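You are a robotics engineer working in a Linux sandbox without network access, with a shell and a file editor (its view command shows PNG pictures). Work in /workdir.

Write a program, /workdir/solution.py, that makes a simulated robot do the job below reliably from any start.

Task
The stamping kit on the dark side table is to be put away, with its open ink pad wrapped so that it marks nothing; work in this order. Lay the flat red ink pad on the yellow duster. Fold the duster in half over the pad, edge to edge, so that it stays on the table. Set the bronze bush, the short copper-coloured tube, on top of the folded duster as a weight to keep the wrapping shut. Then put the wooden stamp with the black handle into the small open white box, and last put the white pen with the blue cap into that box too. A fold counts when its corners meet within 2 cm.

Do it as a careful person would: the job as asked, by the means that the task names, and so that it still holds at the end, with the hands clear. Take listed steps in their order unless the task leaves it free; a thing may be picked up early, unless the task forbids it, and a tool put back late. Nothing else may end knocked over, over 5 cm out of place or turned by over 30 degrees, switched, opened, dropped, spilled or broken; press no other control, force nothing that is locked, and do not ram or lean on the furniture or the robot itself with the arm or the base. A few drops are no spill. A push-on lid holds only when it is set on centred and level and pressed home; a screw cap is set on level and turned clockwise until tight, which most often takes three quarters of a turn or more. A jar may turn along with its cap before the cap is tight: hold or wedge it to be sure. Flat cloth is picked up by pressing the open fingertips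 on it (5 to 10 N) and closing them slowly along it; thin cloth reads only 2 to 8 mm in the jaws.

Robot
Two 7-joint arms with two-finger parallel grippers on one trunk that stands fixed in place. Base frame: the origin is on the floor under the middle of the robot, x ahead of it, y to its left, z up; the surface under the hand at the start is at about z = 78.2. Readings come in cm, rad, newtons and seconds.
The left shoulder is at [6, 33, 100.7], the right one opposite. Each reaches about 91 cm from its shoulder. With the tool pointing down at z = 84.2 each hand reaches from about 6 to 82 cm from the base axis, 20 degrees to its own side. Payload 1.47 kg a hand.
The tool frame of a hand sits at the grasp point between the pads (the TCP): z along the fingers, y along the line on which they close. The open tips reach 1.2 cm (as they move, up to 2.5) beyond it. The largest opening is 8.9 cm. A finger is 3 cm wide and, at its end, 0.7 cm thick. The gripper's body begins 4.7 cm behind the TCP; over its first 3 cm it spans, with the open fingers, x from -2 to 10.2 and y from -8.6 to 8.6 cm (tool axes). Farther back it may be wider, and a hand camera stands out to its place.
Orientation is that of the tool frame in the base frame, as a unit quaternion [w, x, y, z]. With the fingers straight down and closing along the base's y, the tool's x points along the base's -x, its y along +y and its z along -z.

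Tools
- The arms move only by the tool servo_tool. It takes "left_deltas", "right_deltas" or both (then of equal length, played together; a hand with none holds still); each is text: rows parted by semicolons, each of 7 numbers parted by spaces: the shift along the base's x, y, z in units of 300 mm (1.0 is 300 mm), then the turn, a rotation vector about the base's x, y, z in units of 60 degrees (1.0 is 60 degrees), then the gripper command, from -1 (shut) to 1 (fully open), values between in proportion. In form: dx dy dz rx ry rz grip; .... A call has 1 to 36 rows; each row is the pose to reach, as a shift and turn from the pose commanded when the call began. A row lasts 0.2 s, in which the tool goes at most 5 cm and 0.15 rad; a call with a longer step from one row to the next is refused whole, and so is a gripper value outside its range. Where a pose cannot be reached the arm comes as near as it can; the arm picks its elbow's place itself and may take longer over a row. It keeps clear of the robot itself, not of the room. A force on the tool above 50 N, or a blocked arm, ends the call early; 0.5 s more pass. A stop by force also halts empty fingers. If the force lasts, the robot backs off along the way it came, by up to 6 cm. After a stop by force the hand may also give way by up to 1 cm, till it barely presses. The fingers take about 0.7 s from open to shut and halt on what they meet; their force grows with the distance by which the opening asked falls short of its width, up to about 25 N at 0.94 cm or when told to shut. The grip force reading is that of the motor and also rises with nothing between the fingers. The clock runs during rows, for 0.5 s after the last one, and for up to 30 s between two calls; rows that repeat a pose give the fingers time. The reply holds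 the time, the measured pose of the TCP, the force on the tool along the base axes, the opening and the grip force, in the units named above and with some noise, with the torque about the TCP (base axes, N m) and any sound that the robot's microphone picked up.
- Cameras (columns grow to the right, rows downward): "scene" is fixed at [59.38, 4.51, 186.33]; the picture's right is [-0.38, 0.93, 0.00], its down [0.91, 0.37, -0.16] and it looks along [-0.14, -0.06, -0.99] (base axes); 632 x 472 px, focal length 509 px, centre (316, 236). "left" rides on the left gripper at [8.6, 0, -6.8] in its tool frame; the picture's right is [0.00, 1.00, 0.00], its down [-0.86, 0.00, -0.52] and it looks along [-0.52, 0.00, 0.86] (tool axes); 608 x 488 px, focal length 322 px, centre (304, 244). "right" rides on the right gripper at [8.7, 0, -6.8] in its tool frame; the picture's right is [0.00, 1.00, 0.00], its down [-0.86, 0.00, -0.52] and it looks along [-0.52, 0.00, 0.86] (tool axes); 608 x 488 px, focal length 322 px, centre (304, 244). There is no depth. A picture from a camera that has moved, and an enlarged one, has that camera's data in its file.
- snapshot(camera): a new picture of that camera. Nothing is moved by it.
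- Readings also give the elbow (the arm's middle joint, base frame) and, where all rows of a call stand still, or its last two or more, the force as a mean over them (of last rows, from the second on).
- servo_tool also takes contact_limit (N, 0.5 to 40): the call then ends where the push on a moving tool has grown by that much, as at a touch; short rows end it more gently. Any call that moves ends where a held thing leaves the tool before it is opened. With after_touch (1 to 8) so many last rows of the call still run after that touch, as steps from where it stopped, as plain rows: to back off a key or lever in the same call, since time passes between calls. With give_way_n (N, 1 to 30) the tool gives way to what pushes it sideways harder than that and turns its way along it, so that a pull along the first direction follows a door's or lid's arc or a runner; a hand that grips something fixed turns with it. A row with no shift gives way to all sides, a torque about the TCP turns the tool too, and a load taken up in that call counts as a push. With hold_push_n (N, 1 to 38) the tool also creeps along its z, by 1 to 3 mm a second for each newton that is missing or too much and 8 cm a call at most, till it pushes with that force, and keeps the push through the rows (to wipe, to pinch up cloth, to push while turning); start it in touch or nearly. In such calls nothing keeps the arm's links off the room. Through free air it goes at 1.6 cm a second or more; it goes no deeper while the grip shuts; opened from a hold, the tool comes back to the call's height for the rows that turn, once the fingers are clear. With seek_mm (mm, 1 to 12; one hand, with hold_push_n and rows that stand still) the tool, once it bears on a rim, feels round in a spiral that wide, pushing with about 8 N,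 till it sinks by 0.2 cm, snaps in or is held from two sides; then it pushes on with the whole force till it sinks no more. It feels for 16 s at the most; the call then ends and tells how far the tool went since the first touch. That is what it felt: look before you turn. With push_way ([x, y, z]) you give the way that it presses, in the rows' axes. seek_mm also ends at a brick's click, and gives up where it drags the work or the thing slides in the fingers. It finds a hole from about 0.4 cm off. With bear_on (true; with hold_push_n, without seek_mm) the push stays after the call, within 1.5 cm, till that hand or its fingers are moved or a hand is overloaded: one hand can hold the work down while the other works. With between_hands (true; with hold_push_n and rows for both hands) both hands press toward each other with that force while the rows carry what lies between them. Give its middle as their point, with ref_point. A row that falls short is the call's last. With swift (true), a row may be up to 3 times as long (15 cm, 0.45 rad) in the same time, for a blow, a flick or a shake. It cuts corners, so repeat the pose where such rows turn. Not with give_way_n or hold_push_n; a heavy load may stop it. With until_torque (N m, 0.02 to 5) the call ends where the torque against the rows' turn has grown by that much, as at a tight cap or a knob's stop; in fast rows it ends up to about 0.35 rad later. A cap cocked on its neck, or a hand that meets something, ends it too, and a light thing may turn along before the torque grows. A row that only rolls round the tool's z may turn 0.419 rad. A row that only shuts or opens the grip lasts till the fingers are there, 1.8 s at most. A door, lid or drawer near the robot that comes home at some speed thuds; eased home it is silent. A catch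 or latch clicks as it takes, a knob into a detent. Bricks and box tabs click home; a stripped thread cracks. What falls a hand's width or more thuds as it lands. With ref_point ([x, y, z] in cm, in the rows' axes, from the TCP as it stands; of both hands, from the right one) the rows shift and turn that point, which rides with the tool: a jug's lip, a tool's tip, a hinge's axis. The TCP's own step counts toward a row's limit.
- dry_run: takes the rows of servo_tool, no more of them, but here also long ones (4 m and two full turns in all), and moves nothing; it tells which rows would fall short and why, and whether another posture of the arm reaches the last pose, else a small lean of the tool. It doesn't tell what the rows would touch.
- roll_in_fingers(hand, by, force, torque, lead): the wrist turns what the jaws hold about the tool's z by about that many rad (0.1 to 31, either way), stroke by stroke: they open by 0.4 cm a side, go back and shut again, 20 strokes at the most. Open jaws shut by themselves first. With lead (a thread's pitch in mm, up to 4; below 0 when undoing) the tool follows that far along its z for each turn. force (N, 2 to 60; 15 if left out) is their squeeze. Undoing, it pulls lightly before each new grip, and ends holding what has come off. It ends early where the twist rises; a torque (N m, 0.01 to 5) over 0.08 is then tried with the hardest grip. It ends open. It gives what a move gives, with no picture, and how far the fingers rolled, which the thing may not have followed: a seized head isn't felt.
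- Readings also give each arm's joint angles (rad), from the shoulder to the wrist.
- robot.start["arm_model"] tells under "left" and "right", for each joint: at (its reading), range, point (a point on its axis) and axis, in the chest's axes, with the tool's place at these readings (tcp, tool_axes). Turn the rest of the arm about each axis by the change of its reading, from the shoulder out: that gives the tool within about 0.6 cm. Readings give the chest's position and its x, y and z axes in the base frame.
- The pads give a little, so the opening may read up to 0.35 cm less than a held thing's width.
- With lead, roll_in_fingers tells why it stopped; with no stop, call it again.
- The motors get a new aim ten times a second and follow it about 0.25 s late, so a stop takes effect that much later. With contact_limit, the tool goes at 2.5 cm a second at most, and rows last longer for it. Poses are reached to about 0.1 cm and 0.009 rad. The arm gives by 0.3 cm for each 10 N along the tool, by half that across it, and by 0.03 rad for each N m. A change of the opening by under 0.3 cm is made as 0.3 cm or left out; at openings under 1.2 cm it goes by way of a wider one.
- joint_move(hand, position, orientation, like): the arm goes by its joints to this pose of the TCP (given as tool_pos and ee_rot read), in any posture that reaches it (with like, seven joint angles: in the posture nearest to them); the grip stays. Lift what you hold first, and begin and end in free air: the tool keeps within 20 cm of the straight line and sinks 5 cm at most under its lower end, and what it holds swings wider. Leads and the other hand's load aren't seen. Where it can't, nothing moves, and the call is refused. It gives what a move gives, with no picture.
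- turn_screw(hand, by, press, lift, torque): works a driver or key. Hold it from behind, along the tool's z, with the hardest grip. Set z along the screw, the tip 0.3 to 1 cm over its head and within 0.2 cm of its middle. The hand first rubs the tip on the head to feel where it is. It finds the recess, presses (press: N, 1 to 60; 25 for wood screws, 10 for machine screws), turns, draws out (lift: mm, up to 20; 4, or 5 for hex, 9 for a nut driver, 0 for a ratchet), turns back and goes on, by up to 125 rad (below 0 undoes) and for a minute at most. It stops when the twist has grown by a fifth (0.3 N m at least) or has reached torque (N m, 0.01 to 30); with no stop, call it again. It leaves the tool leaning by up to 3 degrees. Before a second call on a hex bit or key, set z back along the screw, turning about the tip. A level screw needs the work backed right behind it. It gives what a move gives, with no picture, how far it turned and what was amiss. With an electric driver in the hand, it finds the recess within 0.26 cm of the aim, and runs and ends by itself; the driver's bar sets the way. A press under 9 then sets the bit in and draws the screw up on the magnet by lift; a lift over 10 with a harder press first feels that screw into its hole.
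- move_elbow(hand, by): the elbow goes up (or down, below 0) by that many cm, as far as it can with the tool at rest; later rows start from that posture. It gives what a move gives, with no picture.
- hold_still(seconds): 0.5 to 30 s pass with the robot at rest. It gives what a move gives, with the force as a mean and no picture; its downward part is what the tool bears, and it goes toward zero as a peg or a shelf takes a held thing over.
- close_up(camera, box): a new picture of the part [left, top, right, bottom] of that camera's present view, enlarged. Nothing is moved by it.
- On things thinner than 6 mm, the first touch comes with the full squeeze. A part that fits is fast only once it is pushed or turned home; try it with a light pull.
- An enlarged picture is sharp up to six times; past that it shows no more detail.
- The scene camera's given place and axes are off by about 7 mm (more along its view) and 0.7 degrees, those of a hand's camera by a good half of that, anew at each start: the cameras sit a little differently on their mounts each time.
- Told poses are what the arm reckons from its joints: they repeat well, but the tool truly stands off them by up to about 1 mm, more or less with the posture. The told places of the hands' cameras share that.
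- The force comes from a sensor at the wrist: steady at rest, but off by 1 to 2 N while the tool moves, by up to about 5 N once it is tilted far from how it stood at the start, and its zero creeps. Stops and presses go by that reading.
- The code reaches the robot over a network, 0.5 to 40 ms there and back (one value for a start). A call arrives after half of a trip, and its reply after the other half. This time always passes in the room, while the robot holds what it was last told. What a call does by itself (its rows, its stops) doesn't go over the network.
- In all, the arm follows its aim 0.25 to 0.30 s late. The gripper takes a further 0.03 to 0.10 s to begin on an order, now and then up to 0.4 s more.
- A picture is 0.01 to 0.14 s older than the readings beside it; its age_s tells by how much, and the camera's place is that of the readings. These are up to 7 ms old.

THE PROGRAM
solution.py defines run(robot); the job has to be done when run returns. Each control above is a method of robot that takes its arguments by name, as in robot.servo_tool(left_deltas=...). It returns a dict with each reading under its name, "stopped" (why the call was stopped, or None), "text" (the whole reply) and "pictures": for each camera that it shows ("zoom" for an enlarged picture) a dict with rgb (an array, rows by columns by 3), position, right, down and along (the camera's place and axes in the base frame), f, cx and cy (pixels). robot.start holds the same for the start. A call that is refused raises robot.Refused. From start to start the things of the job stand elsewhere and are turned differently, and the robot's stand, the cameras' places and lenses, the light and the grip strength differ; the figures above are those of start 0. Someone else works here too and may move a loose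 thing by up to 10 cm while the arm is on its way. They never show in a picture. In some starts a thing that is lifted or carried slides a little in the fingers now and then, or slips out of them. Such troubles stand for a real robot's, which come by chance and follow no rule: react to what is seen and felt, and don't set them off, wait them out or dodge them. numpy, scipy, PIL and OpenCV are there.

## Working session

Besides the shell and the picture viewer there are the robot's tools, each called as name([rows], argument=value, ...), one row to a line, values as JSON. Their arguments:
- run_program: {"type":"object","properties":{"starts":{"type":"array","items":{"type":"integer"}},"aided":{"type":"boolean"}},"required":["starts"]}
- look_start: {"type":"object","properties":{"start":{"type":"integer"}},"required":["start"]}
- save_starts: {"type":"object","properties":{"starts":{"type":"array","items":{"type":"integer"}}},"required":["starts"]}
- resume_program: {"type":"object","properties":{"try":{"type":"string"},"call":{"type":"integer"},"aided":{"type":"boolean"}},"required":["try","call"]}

Start 0 reads:
time_s: 0.0
left_tool_pos: [37.18, 12.28, 115.43]
left_ee_rot: [0.0, 0.0, 1.0, 0.0]
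left_contact_force: [0.0, 0.0, 0.0]
left_ft_torque: [0.0, 0.0, 0.0]
left_grip_width: 8.88
left_grasp_force: 0.0
left_joint angles: [0.894, -0.318, -0.239, 1.813, -0.075, 1.639, -2.48]
left_elbow: [4.29, 37.09, 130.1]
right_tool_pos: [33.32, -20.46, 113.47]
right_ee_rot: [-0.001, 0.0, 1.0, -0.002]
right_contact_force: [0.0, 0.0, 0.0]
right_ft_torque: [0.0, 0.0, 0.0]
right_grip_width: 8.88
right_grasp_force: 0.0
right_joint angles: [1.176, -0.663, -0.461, 2.056, -0.281, 1.696, -2.372]
right_elbow: [2.6, -47.1, 126.71]
chest position: [0.01, -0.01, 100.69]
chest axes: [[1.0, -0.0003, 0.0], [0.0003, 1.0, 0.0], [0.0, 0.0, 1.0]]
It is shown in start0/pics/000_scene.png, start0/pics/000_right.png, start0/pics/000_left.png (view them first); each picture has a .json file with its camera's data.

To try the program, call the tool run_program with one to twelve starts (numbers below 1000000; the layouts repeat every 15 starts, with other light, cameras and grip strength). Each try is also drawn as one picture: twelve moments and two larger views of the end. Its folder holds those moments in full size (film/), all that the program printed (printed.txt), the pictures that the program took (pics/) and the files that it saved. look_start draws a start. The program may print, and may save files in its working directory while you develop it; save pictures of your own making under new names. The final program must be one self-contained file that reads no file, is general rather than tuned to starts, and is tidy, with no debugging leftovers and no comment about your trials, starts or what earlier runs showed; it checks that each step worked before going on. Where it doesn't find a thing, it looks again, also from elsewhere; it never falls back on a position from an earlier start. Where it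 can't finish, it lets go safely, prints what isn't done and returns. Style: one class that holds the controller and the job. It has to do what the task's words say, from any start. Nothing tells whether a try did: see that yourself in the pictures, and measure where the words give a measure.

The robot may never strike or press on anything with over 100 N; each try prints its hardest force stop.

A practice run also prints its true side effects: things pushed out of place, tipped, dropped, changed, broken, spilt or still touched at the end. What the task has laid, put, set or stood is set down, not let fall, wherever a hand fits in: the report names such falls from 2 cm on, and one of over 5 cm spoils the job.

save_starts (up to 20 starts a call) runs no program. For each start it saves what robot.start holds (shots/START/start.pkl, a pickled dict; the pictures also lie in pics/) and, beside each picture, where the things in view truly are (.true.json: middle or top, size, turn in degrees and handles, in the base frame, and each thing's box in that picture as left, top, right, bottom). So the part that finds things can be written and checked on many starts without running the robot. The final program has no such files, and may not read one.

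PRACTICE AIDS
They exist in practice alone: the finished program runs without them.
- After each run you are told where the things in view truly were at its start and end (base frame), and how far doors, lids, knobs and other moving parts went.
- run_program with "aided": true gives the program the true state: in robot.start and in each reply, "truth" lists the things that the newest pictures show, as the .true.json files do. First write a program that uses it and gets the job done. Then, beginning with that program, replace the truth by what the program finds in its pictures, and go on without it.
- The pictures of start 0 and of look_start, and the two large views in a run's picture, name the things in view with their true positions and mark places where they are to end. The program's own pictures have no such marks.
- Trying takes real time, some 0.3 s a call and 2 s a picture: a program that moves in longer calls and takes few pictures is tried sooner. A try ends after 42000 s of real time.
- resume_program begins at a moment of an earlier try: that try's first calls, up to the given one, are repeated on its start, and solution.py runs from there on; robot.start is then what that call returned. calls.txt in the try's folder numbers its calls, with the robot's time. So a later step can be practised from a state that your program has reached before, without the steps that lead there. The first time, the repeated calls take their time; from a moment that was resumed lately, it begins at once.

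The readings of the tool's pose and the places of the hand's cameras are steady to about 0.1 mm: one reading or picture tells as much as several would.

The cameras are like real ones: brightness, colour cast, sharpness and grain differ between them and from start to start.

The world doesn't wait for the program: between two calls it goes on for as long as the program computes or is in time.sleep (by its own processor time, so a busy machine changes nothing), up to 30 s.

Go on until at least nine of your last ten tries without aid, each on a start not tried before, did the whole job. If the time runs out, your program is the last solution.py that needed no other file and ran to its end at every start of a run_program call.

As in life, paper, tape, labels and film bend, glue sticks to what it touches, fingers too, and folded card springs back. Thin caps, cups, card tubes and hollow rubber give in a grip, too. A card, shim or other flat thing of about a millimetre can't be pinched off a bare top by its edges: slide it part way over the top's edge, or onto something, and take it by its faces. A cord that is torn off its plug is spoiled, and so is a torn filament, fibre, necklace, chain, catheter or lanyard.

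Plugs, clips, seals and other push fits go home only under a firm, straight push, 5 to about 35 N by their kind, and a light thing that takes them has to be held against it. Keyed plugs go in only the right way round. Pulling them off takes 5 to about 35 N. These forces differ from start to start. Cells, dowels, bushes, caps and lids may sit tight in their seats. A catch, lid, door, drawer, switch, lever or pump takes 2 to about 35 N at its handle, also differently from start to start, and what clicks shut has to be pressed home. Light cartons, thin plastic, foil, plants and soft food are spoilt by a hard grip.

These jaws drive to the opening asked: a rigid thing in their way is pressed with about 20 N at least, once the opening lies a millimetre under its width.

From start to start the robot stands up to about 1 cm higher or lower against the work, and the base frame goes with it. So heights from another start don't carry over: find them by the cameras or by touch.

```bash
cd /workdir; ls -laR . | head -50; cat start0/pics/*.json; nproc; free -g; python3 -c "import cv2, scipy, numpy; print(cv2.__version__, scipy.__version__, numpy.__version__)"; pip list 2>/dev/null
```

```text
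.:
total 16
drwxr-xr-x  4 agent agent 4096 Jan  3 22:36 .
drwxr-xr-x 22 root  root  4096 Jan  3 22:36 ..
drwxr-xr-x  2 agent agent 4096 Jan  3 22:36 pics
drwxr-xr-x  3 agent agent 4096 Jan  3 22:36 start0

./pics:
total 8
drwxr-xr-x 2 agent agent 4096 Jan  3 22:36 .
drwxr-xr-x 4 agent agent 4096 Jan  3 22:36 ..

./start0:
total 12
drwxr-xr-x 3 agent agent 4096 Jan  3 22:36 .
drwxr-xr-x 4 agent agent 4096 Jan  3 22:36 ..
drwxr-xr-x 2 agent agent 4096 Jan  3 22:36 pics

./start0/pics:
total 1160
drwxr-xr-x 2 agent agent   4096 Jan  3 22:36 .
drwxr-xr-x 3 agent agent   4096 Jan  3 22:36 ..
-rw-r--r-- 1 agent agent    193 Jan  1  1970 000_left.json
-rw-r--r-- 1 agent agent 387027 Jan  1  1970 000_left.png
-rw-r--r-- 1 agent agent    194 Jan  1  1970 000_right.json
-rw-r--r-- 1 agent agent 350885 Jan  1  1970 000_right.png
-rw-r--r-- 1 agent agent    194 Jan  1  1970 000_scene.json
-rw-r--r-- 1 agent agent 424957 Jan  1  1970 000_scene.png
{"position": [28.62, 12.38, 122.11], "right": [0.0003, 1.0, 0.0026], "down": [0.8565, -0.0017, 0.5161], "along": [0.5161, 0.0021, -0.8565], "f": 322.5, "cx": 304.0, "cy": 244.0, "age_s": 0.045}{"position": [24.79, -20.52, 120.38], "right": [0.0008, 1.0, -0.0018], "down": [0.8575, 0.0003, 0.5146], "along": [0.5146, -0.0019, -0.8575], "f": 322.5, "cx": 304.0, "cy": 244.0, "age_s": 0.05}{"position": [59.38, 4.51, 186.33], "right": [-0.3795, 0.9252, 0.0], "down": [0.9139, 0.3749, -0.1554], "along": [-0.1438, -0.059, -0.9879], "f": 508.8, "cx": 316.0, "cy": 236.0, "age_s": 0.091}2
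               total        used        free      shared  buff/cache   available
Mem:               3           0           3           0           0           3
Swap:              0           0           0
4.12.0 1.16.1 2.3.5
```

View /workdir/start0/pics/000_scene.png

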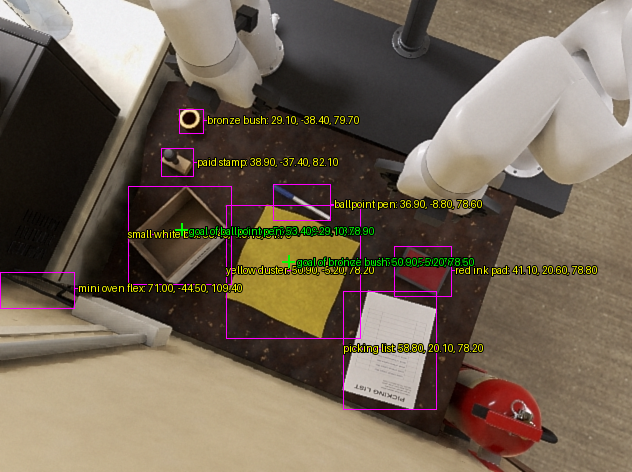

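View /workdir/start0/pics/000_right.png

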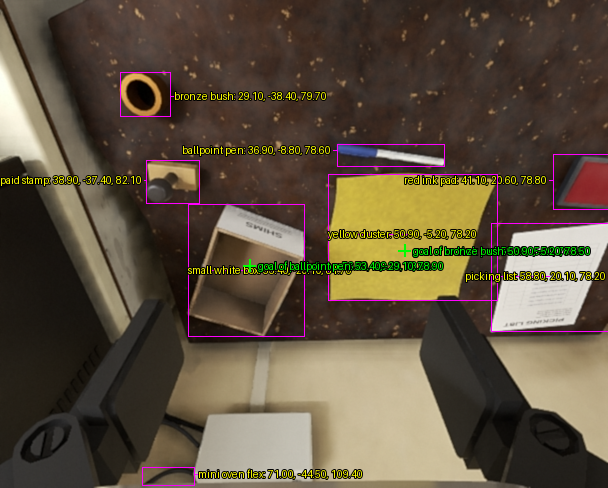

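View /workdir/start0/pics/000_left.png

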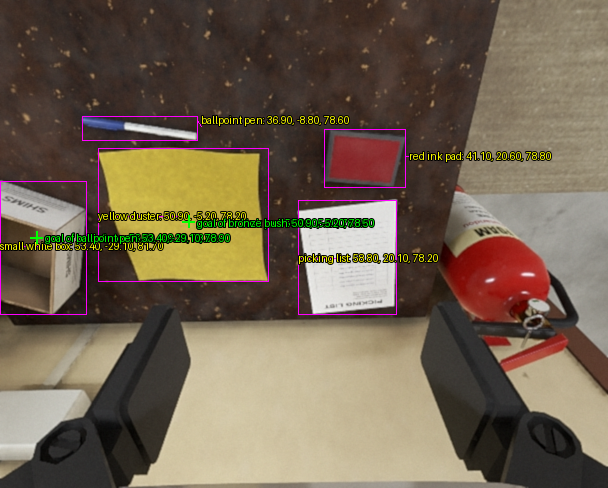

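save_starts(starts=[0,1,2,3,4,5,6,7,8,9,10,11,12,13,14,15,16,17,18,19])

```text
shots/0: start.pkl, pics/000_scene.true.json, pics/000_right.true.json, pics/000_left.true.json
shots/1: start.pkl, pics/000_scene.true.json, pics/000_right.true.json, pics/000_left.true.json
shots/2: start.pkl, pics/000_scene.true.json, pics/000_right.true.json, pics/000_left.true.json
shots/3: start.pkl, pics/000_scene.true.json, pics/000_right.true.json, pics/000_left.true.json
shots/4: start.pkl, pics/000_scene.true.json, pics/000_right.true.json, pics/000_left.true.json
shots/5: start.pkl, pics/000_scene.true.json, pics/000_right.true.json, pics/000_left.true.json
shots/6: start.pkl, pics/000_scene.true.json, pics/000_right.true.json, pics/000_left.true.json
shots/7: start.pkl, pics/000_scene.true.json, pics/000_right.true.json, pics/000_left.true.json
shots/8: start.pkl, pics/000_scene.true.json, pics/000_right.true.json, pics/000_left.true.json
shots/9: start.pkl, pics/000_scene.true.json, pics/000_right.true.json, pics/000_left.true.json
shots/10: start.pkl, pics/000_scene.true.json, pics/000_right.true.json, pics/000_left.true.json
shots/11: start.pkl, pics/000_scene.true.json, pics/000_right.true.json, pics/000_left.true.json
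shots/12: start.pkl, pics/000_scene.true.json, pics/000_right.true.json, pics/000_left.true.json
shots/13: start.pkl, pics/000_scene.true.json, pics/000_right.true.json, pics/000_left.true.json
shots/14: start.pkl, pics/000_scene.true.json, pics/000_right.true.json, pics/000_left.true.json
shots/15: start.pkl, pics/000_scene.true.json, pics/000_right.true.json, pics/000_left.true.json
shots/16: start.pkl, pics/000_scene.true.json, pics/000_right.true.json, pics/000_left.true.json
shots/17: start.pkl, pics/000_scene.true.json, pics/000_right.true.json, pics/000_left.true.json
shots/18: start.pkl, pics/000_scene.true.json, pics/000_right.true.json, pics/000_left.true.json
shots/19: start.pkl, pics/000_scene.true.json, pics/000_right.true.json, pics/000_left.true.json
```

```bash
cd /workdir; ls shots/0 shots/0/pics; cat shots/0/pics/000_scene.true.json; echo; python3 -c "
import pickle
d=pickle.load(open('shots/0/start.pkl','rb'))
for k,v in d.items():
    if k=='pictures':
        for c,p in v.items(): print(c,{a:(b if a!='rgb' else (b.shape,b.dtype)) for a,b in p.items()})
    else: print(k,repr(v))
"
mkdir -p dev; cat > dev/mont.py <<'E'
import cv2,sys,numpy as np
def mont(ims,cols,out,scale=1.0,labels=None):
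    h=max(i.shape[0] for i in ims); w=max(i.shape[1] for i in ims)
    rows=(len(ims)+cols-1)//cols
    M=np.zeros((rows*h,cols*w,3),np.uint8)
    for k,i in enumerate(ims):
        i=i.copy()
        if labels: cv2.putText(i,str(labels[k]),(5,25),0,0.8,(0,255,0),2)
        M[k//cols*h:k//cols*h+i.shape[0],k%cols*w:k%cols*w+i.shape[1]]=i
    if scale!=1: M=cv2.resize(M,None,fx=scale,fy=scale,interpolation=cv2.INTER_AREA)
    cv2.imwrite(out,M)
if __name__=='__main__':
    out=sys.argv[1]; cols=int(sys.argv[2]); sc=float(sys.argv[3]); fs=sys.argv[4:]
    mont([cv2.imread(f) for f in fs],cols,out,sc,[f.replace('/pics','').replace('.png','')[-22:] for f in fs])
E
python3 dev/mont.py /tmp/a.png 3 1 $(for i in 0 1 2 3 4 5; do echo shots/$i/pics/000_scene.png; done)
python3 dev/mont.py /tmp/b.png 3 1 $(for i in 6 7 8 9 10 11; do echo shots/$i/pics/000_scene.png; done)
python3 dev/mont.py /tmp/c.png 3 1 $(for i in 12 13 14 15 16 17; do echo shots/$i/pics/000_scene.png; done)
```

```text
shots/0:
pics
start.pkl

shots/0/pics:
000_left.json
000_left.png
000_left.true.json
000_right.json
000_right.png
000_right.true.json
000_scene.json
000_scene.png
000_scene.true.json
{"time_s": 0.0, "things": [{"name": "red ink pad", "centre": [41.1, 20.6, 78.8], "size": [10.0, 7.0, 1.3], "yaw": -96.0, "tilt": 0, "foot_top_z": [78.2, 79.5], "box": [394, 246, 451, 296]}, {"name": "yellow duster", "centre": [50.9, -5.2, 78.2], "corners": [[61.9, -16.0, 78.3], [62.2, 6.0, 78.3], [40.4, 6.3, 78.3], [40.1, -15.7, 78.3]], "top_z": 78.4, "own_corners": [[62.2, 6.0, 78.3], [40.4, 6.3, 78.3], [40.1, -15.7, 78.3], [61.9, -16.0, 78.3]], "lies_open": 1.0, "box": [226, 205, 360, 338]}, {"name": "side table top", "top": [48.1, -5.0, 78.2], "size": [40.0, 66.0], "yaw": -179.0}, {"name": "bronze bush", "centre":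 [29.1, -38.4, 79.7], "size": [4.4, 4.4, 3.0], "yaw": -84.0, "tilt": 0, "foot_top_z": [78.2, 81.2], "box": [179, 109, 203, 133]}, {"name": "paid stamp", "centre": [38.9, -37.4, 82.1], "size": [6.0, 3.0, 7.8], "yaw": 82.0, "tilt": 0, "foot_top_z": [78.2, 86.0], "box": [161, 148, 193, 176]}, {"name": "small white box", "centre": [53.4, -29.1, 81.7], "size": [12.0, 16.0, 7.0], "yaw": 66.0, "tilt": 0, "foot_top_z": [78.2, 85.2], "box": [128, 186, 231, 284]}, {"name": "ballpoint pen", "centre": [36.9, -8.8, 78.6], "size": [14.2, 1.0, 0.9], "yaw": -99.0, "tilt": 0, "foot_top_z": [78.2, 79.1], "box": [273, 184, 330, 220]}, {"name": "picking list", "centre": [58.8, 20.1, 78.2], "corners": [[49.3, 11.6, 78.2], [70.1, 14.0, 78.2], [68.4, 28.7, 78.2], [47.5, 26.3, 78.2]], "top_z": 78.2, "own_corners": [[47.5, 26.3, 78.2], [49.3, 11.6, 78.2], [70.1, 14.0, 78.2], [68.4, 28.7, 78.2]], "lies_open": 1.0, "box": [343, 291, 436, 409]}, {"name": "mini oven flex", "centre": [71.0, -44.5, 109.4], "corners": [[69.7, -53.3, 120.1], [72.3, -35.1, 100.2], [72.3, -35.1, 100.2], [69.7, -53.3, 120.1]], "top_z": 120.1, "box": [0, 272, 74, 308]}]}
stopped None
text 'time_s: 0.0\nleft_tool_pos: [37.18, 12.28, 115.43]\nleft_ee_rot: [0.0, 0.0, 1.0, 0.0]\nleft_contact_force: [0.0, 0.0, 0.0]\nleft_ft_torque: [0.0, 0.0, 0.0]\nleft_grip_width: 8.88\nleft_grasp_force: 0.0\nleft_joint angles: [0.894, -0.318, -0.239, 1.813, -0.075, 1.639, -2.48]\nleft_elbow: [4.29, 37.09, 130.1]\nright_tool_pos: [33.32, -20.46, 113.47]\nright_ee_rot: [-0.001, 0.0, 1.0, -0.002]\nright_contact_force: [0.0, 0.0, 0.0]\nright_ft_torque: [0.0, 0.0, 0.0]\nright_grip_width: 8.88\nright_grasp_force: 0.0\nright_joint angles: [1.176, -0.663, -0.461, 2.056, -0.281, 1.696, -2.372]\nright_elbow: [2.6, -47.1, 126.71]\nchest position: [0.01,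 -0.01, 100.69]\nchest axes: [[1.0, -0.0003, 0.0], [0.0003, 1.0, 0.0], [0.0, 0.0, 1.0]]'
time_s 0.0
left_tool_pos [37.18, 12.28, 115.43]
left_ee_rot [0.0, 0.0, 1.0, 0.0]
left_contact_force [0.0, 0.0, 0.0]
left_ft_torque [0.0, 0.0, 0.0]
left_grip_width 8.88
left_grasp_force 0.0
left_joint angles [0.894, -0.318, -0.239, 1.813, -0.075, 1.639, -2.48]
left_elbow [4.29, 37.09, 130.1]
right_tool_pos [33.32, -20.46, 113.47]
right_ee_rot [-0.001, 0.0, 1.0, -0.002]
right_contact_force [0.0, 0.0, 0.0]
right_ft_torque [0.0, 0.0, 0.0]
right_grip_width 8.88
right_grasp_force 0.0
right_joint angles [1.176, -0.663, -0.461, 2.056, -0.281, 1.696, -2.372]
right_elbow [2.6, -47.1, 126.71]
chest position [0.01, -0.01, 100.69]
chest axes [[1.0, -0.0003, 0.0], [0.0003, 1.0, 0.0], [0.0, 0.0, 1.0]]
scene {'position': array([ 59.38,   4.51, 186.33]), 'right': array([-0.3795,  0.9252,  0.    ]), 'down': array([ 0.9139,  0.3749, -0.1554]), 'along': array([-0.1438, -0.059 , -0.9879]), 'f': 508.8, 'cx': 316.0, 'cy': 236.0, 'age_s': 0.091, 'rgb': ((472, 632, 3), dtype('uint8'))}
right {'position': array([ 24.79, -20.52, 120.38]), 'right': array([ 8.0e-04,  1.0e+00, -1.8e-03]), 'down': array([8.575e-01, 3.000e-04, 5.146e-01]), 'along': array([ 0.5146, -0.0019, -0.8575]), 'f': 322.5, 'cx': 304.0, 'cy': 244.0, 'age_s': 0.05, 'rgb': ((488, 608, 3), dtype('uint8'))}
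left {'position': array([ 28.62,  12.38, 122.11]), 'right': array([3.0e-04, 1.0e+00, 2.6e-03]), 'down': array([ 0.8565, -0.0017,  0.5161]), 'along': array([ 0.5161,  0.0021, -0.8565]), 'f': 322.5, 'cx': 304.0, 'cy': 244.0, 'age_s': 0.045, 'rgb': ((488, 608, 3), dtype('uint8'))}
arm_model {'left': {'at': [0.89413, -0.318, -0.23963, 1.81375, -0.07453, 1.63799, -2.48064], 'range': [[-3.05433, 3.05433], [-2.02458, 2.05949], [-3.05433, 3.05433], [-0.05236, 3.15905], [-3.05433, 3.05433], [-1.65806, 3.10669], [-3.05433, 3.05433]], 'point': [[6.0, 33.0, 0.0], [6.0, 33.0, 0.0], [0.26, 40.14, 27.83], [4.27, 37.15, 29.43], [31.19, 16.93, 39.41], [31.19, 16.93, 39.41], [37.18, 12.27, 29.71]], 'axis': [[0.0, 0.0, -1.0], [0.7796, 0.6262, 0.0], [0.1958, -0.2438, -0.9499], [0.6162, 0.7841, -0.0742], [-0.7876, 0.6126, -0.0664], [0.614, 0.7893, 0.0], [0.0006, -0.0005, 1.0]], 'slides': [False, False, False, False, False, False, False], 'tcp': [37.18, 12.28, 14.73], 'tool_axes': [[-1.0, 0.0002, 0.0006], [0.0002, 1.0, 0.0005], [-0.0006, 0.0005, -1.0]]}, 'right': {'at': [1.17635, -0.6634, -0.46094, 2.05617, -0.28047, 1.69559, -2.37225], 'range': [[-3.05433, 3.05433], [-2.02458, 2.05949], [-3.05433, 3.05433], [-0.05236, 3.15905], [-3.05433, 3.05433], [-1.65806, 3.10669], [-3.05433, 3.05433]], 'point': [[6.0, -33.0, 0.0], [6.0, -33.0, 0.0], [-0.93, -49.66, 23.09], [2.65, -47.13, 25.98], [27.93, -25.65, 37.5], [27.93, -25.65, 37.5], [33.36, -20.4, 27.76]], 'axis': [[0.0, 0.0, 1.0], [-0.9232, 0.3842, 0.0], [-0.2366, -0.5685, 0.7879], [-0.6922, 0.6677, 0.2739], [0.7134, 0.6903, 0.1203], [-0.6953, 0.7187, -0.0009], [-0.0024, -0.0036, -1.0]], 'slides': [False, False, False, False, False, False, False], 'tcp': [33.33, -20.46, 12.78], 'tool_axes': [[-1.0, 0.0005, 0.0024], [0.0005, 1.0, -0.0036], [-0.0024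, -0.0036, -1.0]]}}
```

View /tmp/a.png

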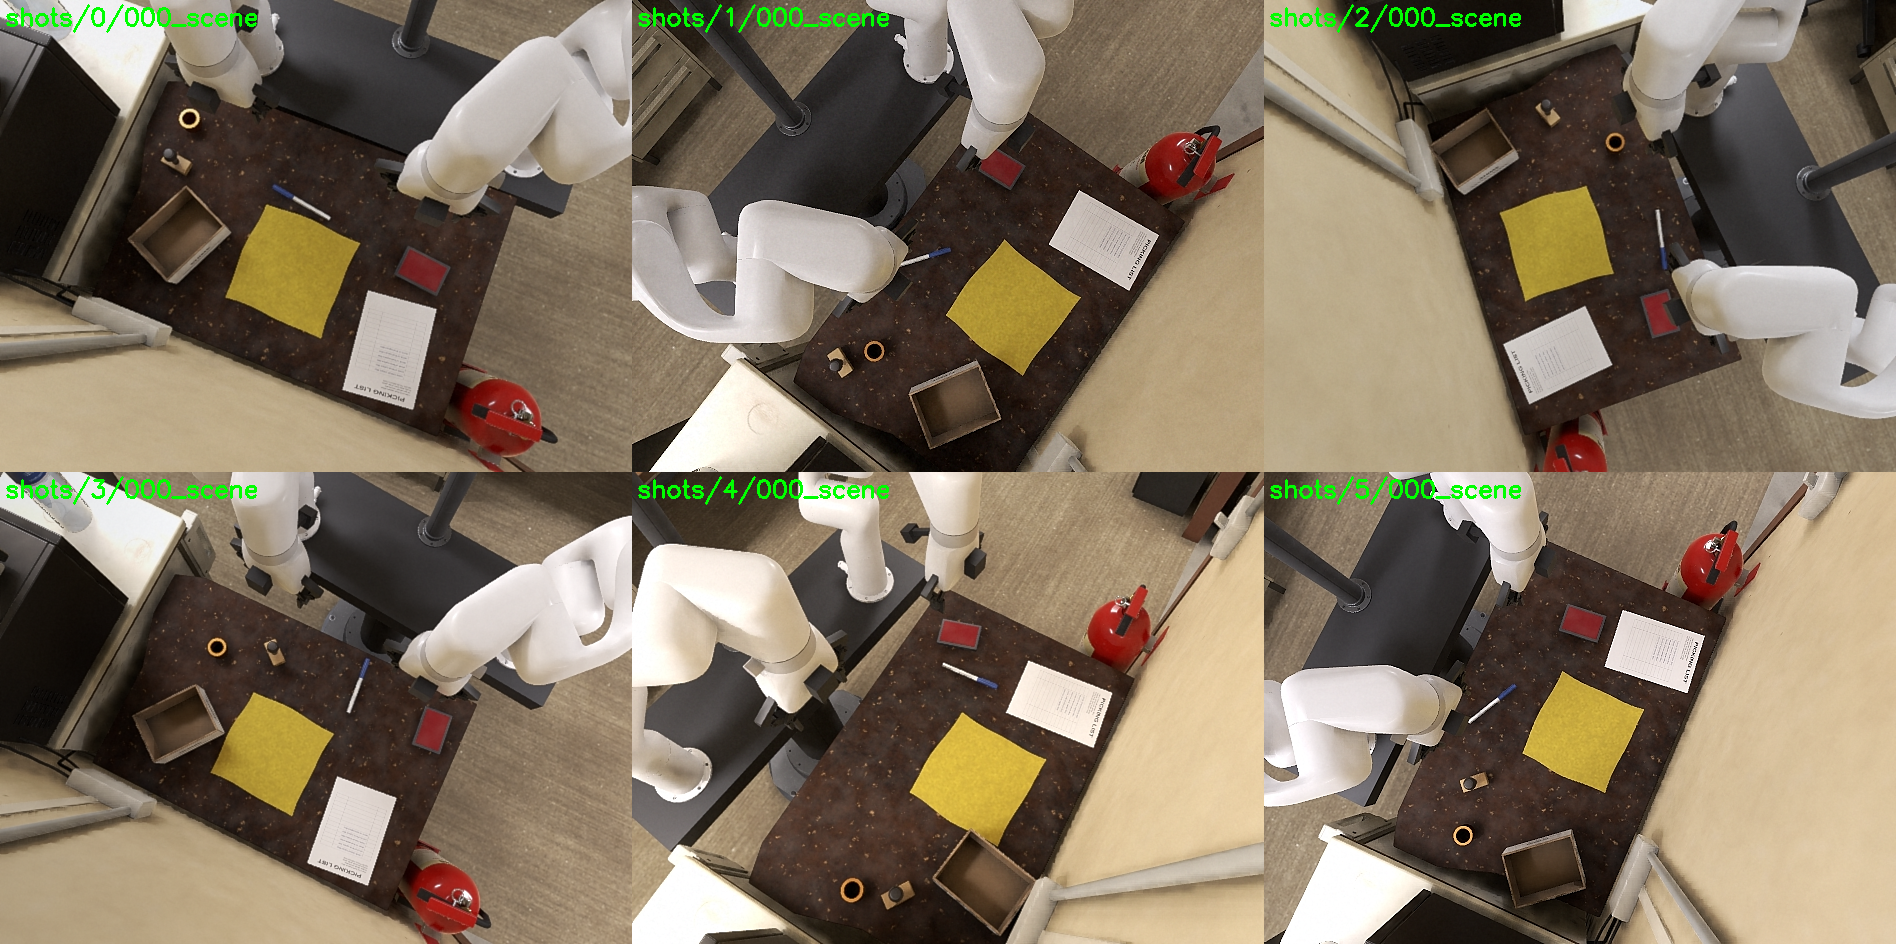

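View /tmp/b.png

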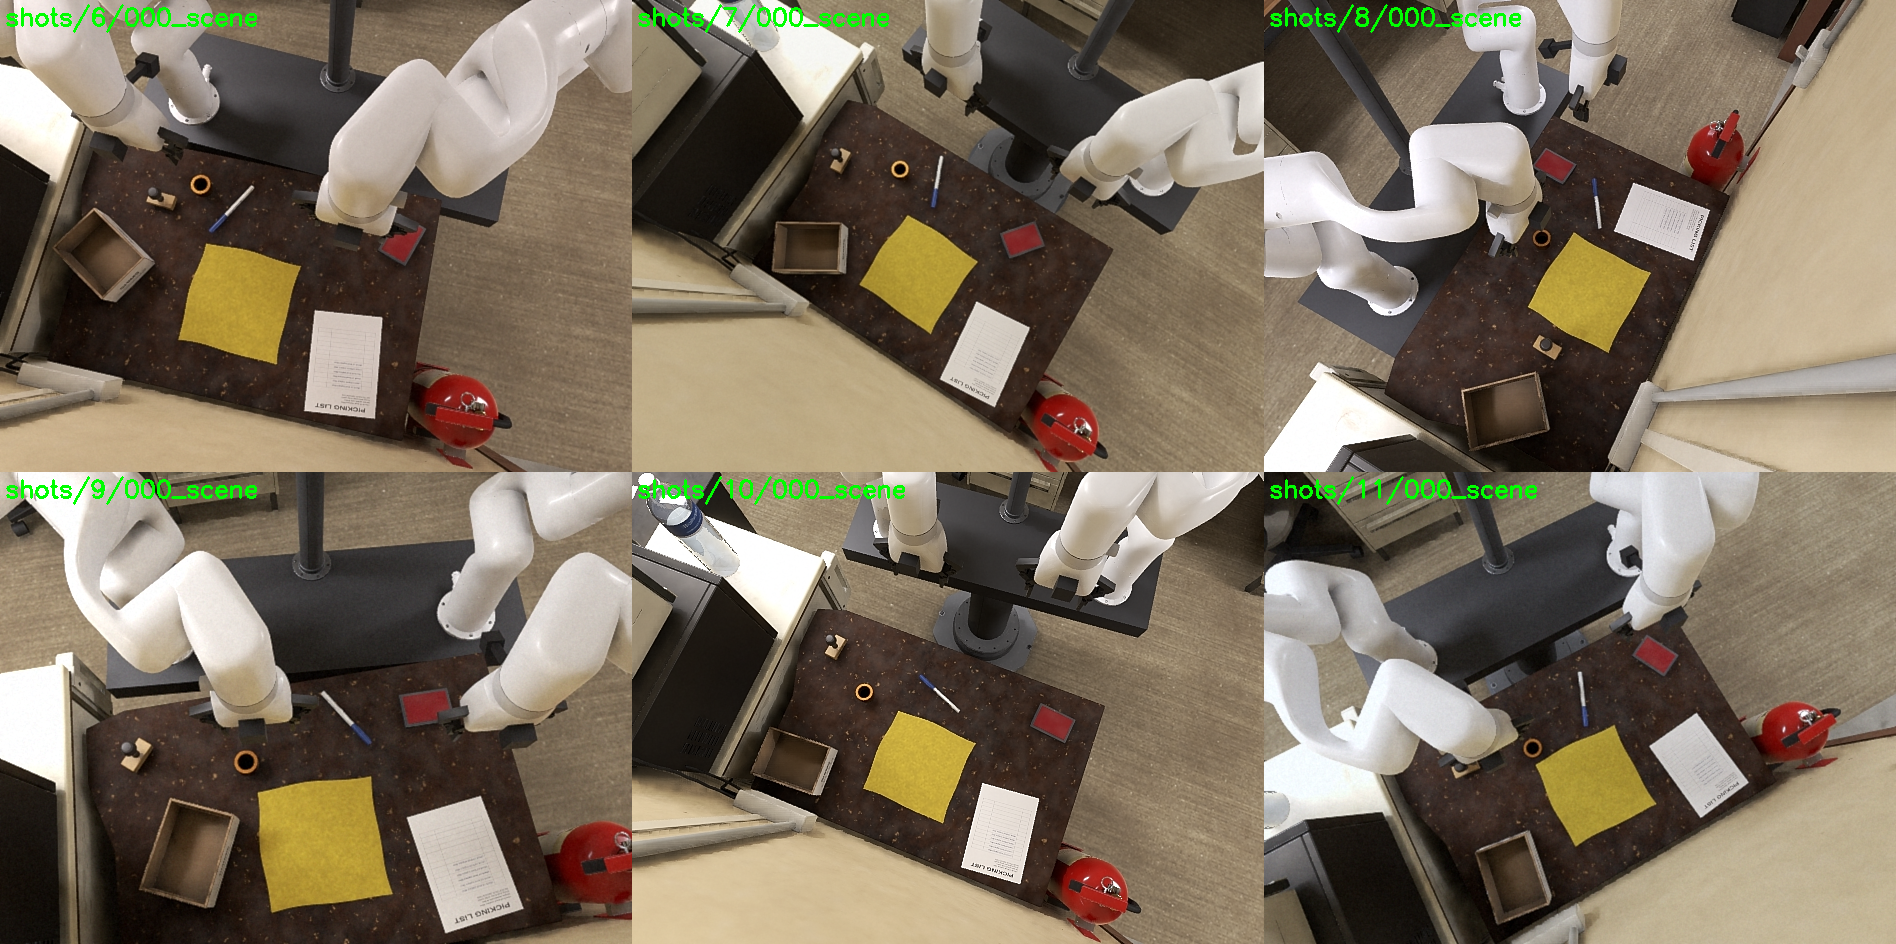

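View /tmp/c.png

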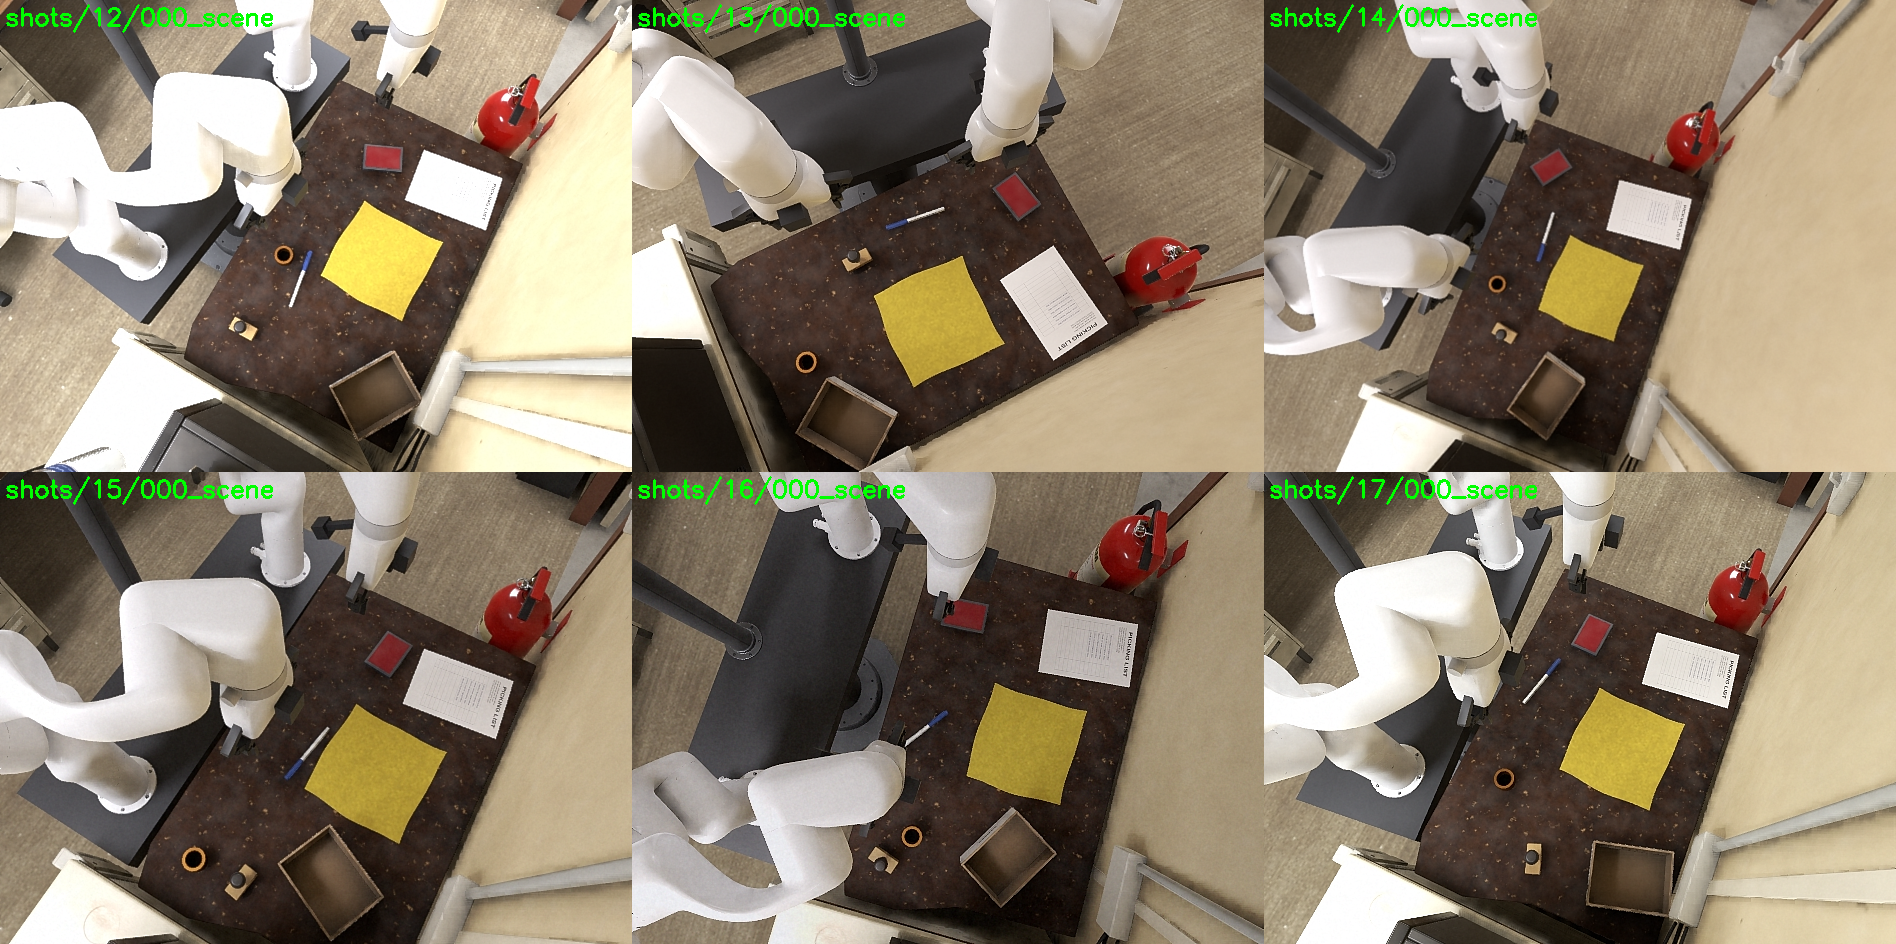

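```bash
cd /workdir; cat > dev/tab.py <<'E'
import json,pickle,sys,numpy as np
def truth(s):
    T={}
    for c in ['scene','left','right']:
        for t in json.load(open(f'shots/{s}/pics/000_{c}.true.json'))['things']: T.setdefault(t['name'],t)
    return T
if __name__=='__main__':
  names=set()
  for s in range(20):
    T=truth(s); d=pickle.load(open(f'shots/{s}/start.pkl','rb')); names|=set(T)
    print(s,'L',d['left_tool_pos'],d['left_ee_rot'],'R',d['right_tool_pos'],d['right_ee_rot'],'cam',d['pictures']['scene']['position'],d['pictures']['scene']['f'],d['pictures']['left']['f'], 'chest',d['chest position'])
    print('   table',T['side table top']['top'],T['side table top']['yaw'],'duster',T['yellow duster']['centre'][:2],[c[:2] for c in T['yellow duster']['own_corners']])
    print('   ',' | '.join(f"{n.split()[-1]} {T[n]['centre'][:2]} {T[n]['yaw']}" for n in ['red ink pad','bronze bush','paid stamp','small white box','ballpoint pen']))
    if s<3: print('   ',[T[n]['size'] for n in ['red ink pad','bronze bush','paid stamp','small white box','ballpoint pen']])
  print(names)
  seen=set()
  for s in range(20):
    for n,t in truth(s).items():
        if n not in seen and n not in ['red ink pad','bronze bush','paid stamp','small white box','ballpoint pen','yellow duster','picking list']:
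            seen.add(n); print(s,t)
E
python3 dev/tab.py
python3 dev/mont.py /tmp/a.png 3 1 $(for i in 1 4 9; do echo shots/$i/pics/000_right.png; done) $(for i in 1 4 9; do echo shots/$i/pics/000_left.png; done)
```

```text
0 L [37.18, 12.28, 115.43] [0.0, 0.0, 1.0, 0.0] R [33.32, -20.46, 113.47] [-0.001, 0.0, 1.0, -0.002] cam [ 59.38   4.51 186.33] 508.8 322.5 chest [0.01, -0.01, 100.69]
   table [48.1, -5.0, 78.2] -179.0 duster [50.9, -5.2] [[62.2, 6.0], [40.4, 6.3], [40.1, -15.7], [61.9, -16.0]]
    pad [41.1, 20.6] -96.0 | bush [29.1, -38.4] -84.0 | stamp [38.9, -37.4] 82.0 | box [53.4, -29.1] 66.0 | pen [36.9, -8.8] -99.0
    [[10.0, 7.0, 1.3], [4.4, 4.4, 3.0], [6.0, 3.0, 7.8], [12.0, 16.0, 7.0], [14.2, 1.0, 0.9]]
1 L [36.59, 13.81, 114.05] [-0.001, 0.0, 1.0, 0.001] R [36.82, -13.39, 116.94] [0.0, 0.0, 1.0, 0.0] cam [ 46.94  -9.82 192.24] 494.8 322.5 chest [0.02, 0.0, 100.69]
   table [57.0, -2.6, 78.5] -178.0 duster [59.8, -2.7] [[70.7, 8.8], [48.9, 8.4], [49.3, -13.6], [71.0, -13.2]]
    pad [37.6, 21.0] 6.0 | bush [41.9, -29.4] -113.0 | stamp [37.6, -36.2] -16.0 | box [62.4, -26.8] -29.0 | pen [36.7, -7.2] 56.0
    [[10.0, 7.0, 1.3], [4.4, 4.4, 3.0], [6.0, 3.0, 7.8], [12.0, 16.0, 7.0], [14.2, 1.0, 0.9]]
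2 L [38.37, 7.86, 113.85] [0.0, 0.0, 1.0, 0.001] R [33.17, -20.78, 115.69] [0.0, 0.0, 1.0, 0.0] cam [ 53.01  -1.03 188.87] 468.1 322.5 chest [-0.01, 0.01, 100.7]
   table [51.3, -12.3, 77.6] 174.0 duster [54.1, -12.8] [[66.6, -2.9], [44.9, -0.2], [42.1, -22.0], [63.8, -24.7]]
    pad [39.0, 12.7] -99.0 | bush [31.7, -28.4] 166.0 | stamp [43.3, -41.9] -74.0 | box [63.0, -39.7] 100.0 | pen [31.3, -2.9] 72.0
    [[10.0, 7.0, 1.3], [4.4, 4.4, 3.0], [6.0, 3.0, 7.8], [12.0, 16.0, 7.0], [14.2, 1.0, 0.9]]
3 L [36.67, 13.69, 108.68] [0.0, 0.001, 1.0, 0.0] R [35.77, -15.93, 110.36] [0.0, 0.0, 1.0, 0.0] cam [ 59.5    6.96 185.56] 446.4 322.5 chest [0.0, -0.01, 100.71]
   table [58.7, -5.2, 77.0] -174.0 duster [61.5, -5.1] [[71.7, 7.1], [50.0, 5.4], [51.6, -16.6], [73.4, -14.8]]
    pad [36.8, 25.0] -169.0 | bush [47.2, -29.6] -77.0 | stamp [40.7, -17.3] -124.0 | box [67.4, -26.5] 59.0 | pen [36.8, 4.3] -169.0
4 L [39.08, 24.87, 107.5] [-0.001, -0.001, 1.0, -0.001] R [38.13, -8.77, 116.66] [-0.002, 0.002, 1.0, 0.001] cam [ 71.12 -21.51 184.03] 491.5 322.5 chest [-0.0, -0.01, 100.69]
   table [57.5, 5.3, 77.9] -174.0 duster [60.3, 5.3] [[70.5, 17.6], [48.8, 15.7], [50.6, -6.2], [72.3, -4.3]]
    pad [36.2, 31.9] 24.0 | bush [54.0, -28.6] 27.0 | stamp [61.7, -24.0] 63.0 | box [73.7, -11.9] 88.0 | pen [44.8, 24.4] 11.0
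5 L [37.14, 12.38, 111.43] [0.001, 0.0, 1.0, -0.001] R [35.92, -15.53, 112.64] [-0.001, 0.0, 1.0, 0.0] cam [ 57.42 -12.48 190.66] 471.9 322.5 chest [-0.01, 0.01, 100.7]
   table [54.3, -7.1, 78.4] -179.0 duster [57.1, -7.3] [[68.4, 4.0], [46.6, 4.1], [46.3, -17.9], [68.1, -18.1]]
    pad [46.1, 16.7] 7.0 | bush [42.4, -40.3] -120.0 | stamp [39.2, -28.6] -136.0 | box [62.4, -38.8] -49.0 | pen [34.7, -10.2] 64.0
6 L [37.01, 12.98, 117.71] [0.001, -0.001, 1.0, 0.0] R [33.28, -20.71, 116.66] [0.0, 0.0, 1.0, 0.001] cam [ 55.47  12.59 189.71] 492.2 322.5 chest [-0.01, 0.0, 100.7]
   table [47.9, -6.5, 78.7] -177.0 duster [50.7, -6.5] [[61.5, 5.2], [39.7, 4.4], [40.3, -17.6], [62.1, -16.8]]
    pad [27.9, 24.8] -16.0 | bush [28.0, -22.3] 84.0 | stamp [33.5, -30.2] 89.0 | box [49.1, -37.2] 152.0 | pen [31.1, -14.3] -26.0
7 L [36.01, 15.34, 108.59] [0.0, 0.0, 1.0, 0.0] R [36.22, -14.77, 111.42] [0.0, 0.0, 1.0, 0.0] cam [ 69.78   7.83 186.14] 422.2 322.5 chest [0.0, -0.01, 100.7]
   table [63.3, -2.6, 77.9] -176.0 duster [66.1, -2.7] [[76.8, 9.2], [55.0, 8.2], [55.9, -13.8], [77.7, -12.8]]
    pad [43.6, 14.2] -34.0 | bush [47.6, -22.3] 47.0 | stamp [54.7, -36.7] -170.0 | box [77.4, -27.4] 35.0 | pen [44.0, -12.9] 27.0
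8 L [35.73, 15.93, 112.2] [0.0, 0.001, 1.0, 0.0] R [36.77, -13.47, 109.75] [0.001, 0.0, 1.0, 0.001] cam [ 59.38 -35.93 186.17] 454.3 322.5 chest [0.03, 0.0, 100.71]
   table [46.9, -10.9, 78.0] 180.0 duster [49.7, -11.1] [[61.3, -0.1], [39.5, 0.6], [38.6, -21.4], [60.4, -22.1]]
    pad [26.1, 14.7] 176.0 | bush [33.7, -5.4] 86.0 | stamp [47.5, -27.7] -2.0 | box [46.3, -43.5] -49.0 | pen [41.1, 10.3] 123.0
9 L [41.28, 20.94, 108.36] [-0.001, 0.0, 1.0, 0.0] R [37.34, -11.65, 107.5] [0.0, -0.001, 1.0, -0.001] cam [ 62.4   -5.69 184.51] 553.4 322.5 chest [0.0, -0.01, 100.69]
   table [49.6, -3.8, 78.5] -175.0 duster [52.4, -3.8] [[62.9, 8.2], [41.2, 7.0], [42.3, -15.0], [64.1, -13.8]]
    pad [28.4, 19.7] -86.0 | bush [36.7, -16.7] 164.0 | stamp [33.1, -37.7] -35.0 | box [52.6, -27.1] 70.0 | pen [28.9, 3.4] 35.0
10 L [36.79, 13.46, 116.16] [0.0, -0.001, 1.0, 0.0] R [36.89, -13.26, 110.93] [-0.001, 0.0, 1.0, 0.0] cam [ 78.48   3.99 189.91] 430.7 322.5 chest [-0.02, -0.0, 100.72]
   table [68.9, -4.3, 78.8] 175.0 duster [71.7, -4.8] [[84.1, 5.3], [62.4, 7.7], [59.8, -14.2], [81.5, -16.6]]
    pad [51.7, 25.5] -101.0 | bush [58.0, -23.7] -162.0 | stamp [48.1, -35.4] 169.0 | box [79.8, -34.2] -2.0 | pen [52.4, -5.1] -117.0
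11 L [35.93, 15.68, 110.98] [0.001, 0.0, 1.0, 0.0] R [41.99, -19.56, 107.04] [-0.001, 0.001, 1.0, 0.0] cam [ 56.88  -9.74 185.58] 430.8 322.5 chest [0.01, 0.0, 100.69]
   table [53.9, -5.8, 77.1] -180.0 duster [56.7, -6.0] [[68.1, 5.2], [46.3, 5.5], [45.8, -16.5], [67.6, -16.9]]
    pad [35.4, 23.6] 27.0 | bush [42.1, -15.1] 171.0 | stamp [38.4, -31.8] -92.0 | box [66.1, -32.0] 82.0 | pen [36.7, 1.7] -22.0
12 L [40.41, 22.55, 110.35] [0.0, 0.0, 1.0, 0.0] R [37.39, -11.72, 117.29] [0.0, 0.0, 1.0, 0.0] cam [ 58.1  -29.04 187.19] 458.0 322.5 chest [-0.0, 0.0, 100.7]
   table [53.4, -0.4, 78.9] -173.0 duster [56.2, -0.3] [[66.3, 12.1], [44.6, 10.0], [46.5, -11.9], [68.2, -9.9]]
    pad [42.0, 22.2] -151.0 | bush [36.7, -13.4] 173.0 | stamp [39.2, -32.6] -172.0 | box [71.4, -27.2] -27.0 | pen [43.0, -15.3] 106.0
13 L [36.18, 14.95, 112.25] [0.0, 0.001, 1.0, 0.0] R [35.43, -16.64, 116.4] [0.0, 0.001, 1.0, 0.002] cam [ 62.93  -4.51 188.51] 498.0 322.5 chest [-0.02, -0.0, 100.7]
   table [53.2, -3.7, 77.5] -174.0 duster [56.0, -3.6] [[66.3, 8.6], [44.5, 6.9], [46.2, -15.1], [67.9, -13.4]]
    pad [36.0, 23.8] -164.0 | bush [54.8, -32.8] 44.0 | stamp [37.4, -15.8] -81.0 | box [69.5, -28.1] 131.0 | pen [32.5, -0.2] -91.0
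14 L [34.6, 18.34, 111.54] [0.0, 0.001, 1.0, 0.001] R [35.99, -15.4, 111.84] [0.0, 0.0, 1.0, 0.0] cam [ 57.95 -10.9  189.01] 404.0 322.5 chest [-0.02, 0.0, 100.7]
   table [57.8, -5.7, 77.4] -175.0 duster [60.6, -5.7] [[71.0, 6.4], [49.3, 4.9], [50.6, -17.0], [72.3, -15.6]]
    pad [35.7, 20.0] -120.0 | bush [37.9, -15.8] 105.0 | stamp [45.4, -26.3] -3.0 | box [62.3, -34.6] -9.0 | pen [43.4, 1.5] -81.0
15 L [36.95, 12.94, 111.64] [0.0, 0.0, 1.0, 0.0] R [35.37, -16.77, 114.83] [0.0, 0.0, 1.0, 0.0] cam [ 54.63 -35.93 181.6 ] 508.9 322.5 chest [0.01, 0.01, 100.69]
   table [48.1, -5.0, 78.4] -179.0 duster [50.9, -5.2] [[62.2, 6.0], [40.4, 6.3], [40.1, -15.7], [61.9, -16.0]]
    pad [41.1, 20.6] -96.0 | bush [29.1, -38.4] -84.0 | stamp [38.9, -37.4] 82.0 | box [53.4, -29.1] 66.0 | pen [36.9, -8.8] -99.0
16 L [35.97, 15.57, 115.48] [0.0, 0.0, 1.0, 0.001] R [35.54, -16.51, 112.1] [0.001, -0.001, 1.0, 0.001] cam [ 42.69 -10.84 191.24] 502.1 322.5 chest [0.0, -0.01, 100.7]
   table [57.0, -2.6, 78.4] -178.0 duster [59.8, -2.7] [[70.7, 8.8], [48.9, 8.4], [49.3, -13.6], [71.0, -13.2]]
    pad [37.6, 21.0] 6.0 | bush [41.9, -29.4] -113.0 | stamp [37.6, -36.2] -16.0 | box [62.4, -26.8] -29.0 | pen [36.7, -7.2] 56.0
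17 L [38.53, 6.93, 113.76] [0.0, 0.0, 1.0, 0.0] R [32.66, -21.55, 116.73] [0.0, -0.001, 1.0, 0.002] cam [ 53.45 -45.1  183.15] 474.8 322.5 chest [0.02, 0.02, 100.7]
   table [51.3, -12.3, 78.8] 174.0 duster [54.1, -12.8] [[66.6, -2.9], [44.9, -0.2], [42.1, -22.0], [63.8, -24.7]]
    pad [39.0, 12.7] -99.0 | bush [31.7, -28.4] 166.0 | stamp [43.3, -41.9] -74.0 | box [63.0, -39.7] 100.0 | pen [31.3, -2.9] 72.0
18 L [36.22, 14.76, 116.28] [0.0, 0.001, 1.0, 0.0] R [35.13, -17.28, 114.79] [-0.001, 0.0, 1.0, 0.001] cam [ 66.81 -14.25 187.2 ] 464.8 322.5 chest [-0.0, -0.0, 100.69]
   table [54.2, -10.7, 78.6] -174.0 duster [57.0, -10.6] [[67.3, 1.6], [45.5, -0.1], [47.2, -22.1], [68.9, -20.3]]
    pad [32.3, 19.5] -169.0 | bush [42.7, -35.1] -77.0 | stamp [36.3, -22.8] -124.0 | box [63.0, -32.0] 59.0 | pen [32.3, -1.2] -169.0
19 L [31.66, 23.02, 114.2] [0.0, 0.0, 1.0, 0.0] R [37.62, -10.72, 117.37] [0.0, -0.001, 1.0, -0.001] cam [ 65.32 -10.01 188.72] 477.5 322.5 chest [0.0, -0.0, 100.69]
   table [57.5, 5.3, 78.4] -174.0 duster [60.3, 5.4] [[70.5, 17.7], [48.7, 15.8], [50.6, -6.2], [72.3, -4.3]]
    pad [36.2, 32.0] 24.0 | bush [54.0, -28.5] 27.0 | stamp [61.7, -23.9] 63.0 | box [73.7, -11.9] 88.0 | pen [44.8, 24.4] 11.0
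{'bronze bush', 'office light switch', 'microwave flex', 'small white box', 'side table top', 'ballpoint pen', 'picking list', 'yellow duster', 'mini oven flex', 'red ink pad', 'paid stamp'}
0 {'name': 'side table top', 'top': [48.1, -5.0, 78.2], 'size': [40.0, 66.0], 'yaw': -179.0}
0 {'name': 'mini oven flex', 'centre': [71.0, -44.5, 109.4], 'corners': [[69.7, -53.3, 120.1], [72.3, -35.1, 100.2], [72.3, -35.1, 100.2], [69.7, -53.3, 120.1]], 'top_z': 120.1, 'box': [0, 272, 74, 308]}
8 {'name': 'office light switch', 'centre': [68.3, 41.9, 115.5], 'handles': [[67.8, 41.9, 115.8]], 'moves': 'turns', 'axis': [0.01, 1.0, 0.0], 'pivot': [69.6, 41.9, 115.0], 'now': 50.0, 'shut_open': [0.0, 50.0], 'box': [531, 45, 545, 62]}
11 {'name': 'microwave flex', 'centre': [76.5, -43.2, 94.2], 'corners': [[76.5, -50.2, 96.1], [76.5, -50.2, 96.1], [76.7, -36.0, 96.3], [76.7, -36.0, 96.3]], 'top_z': 96.3}
```

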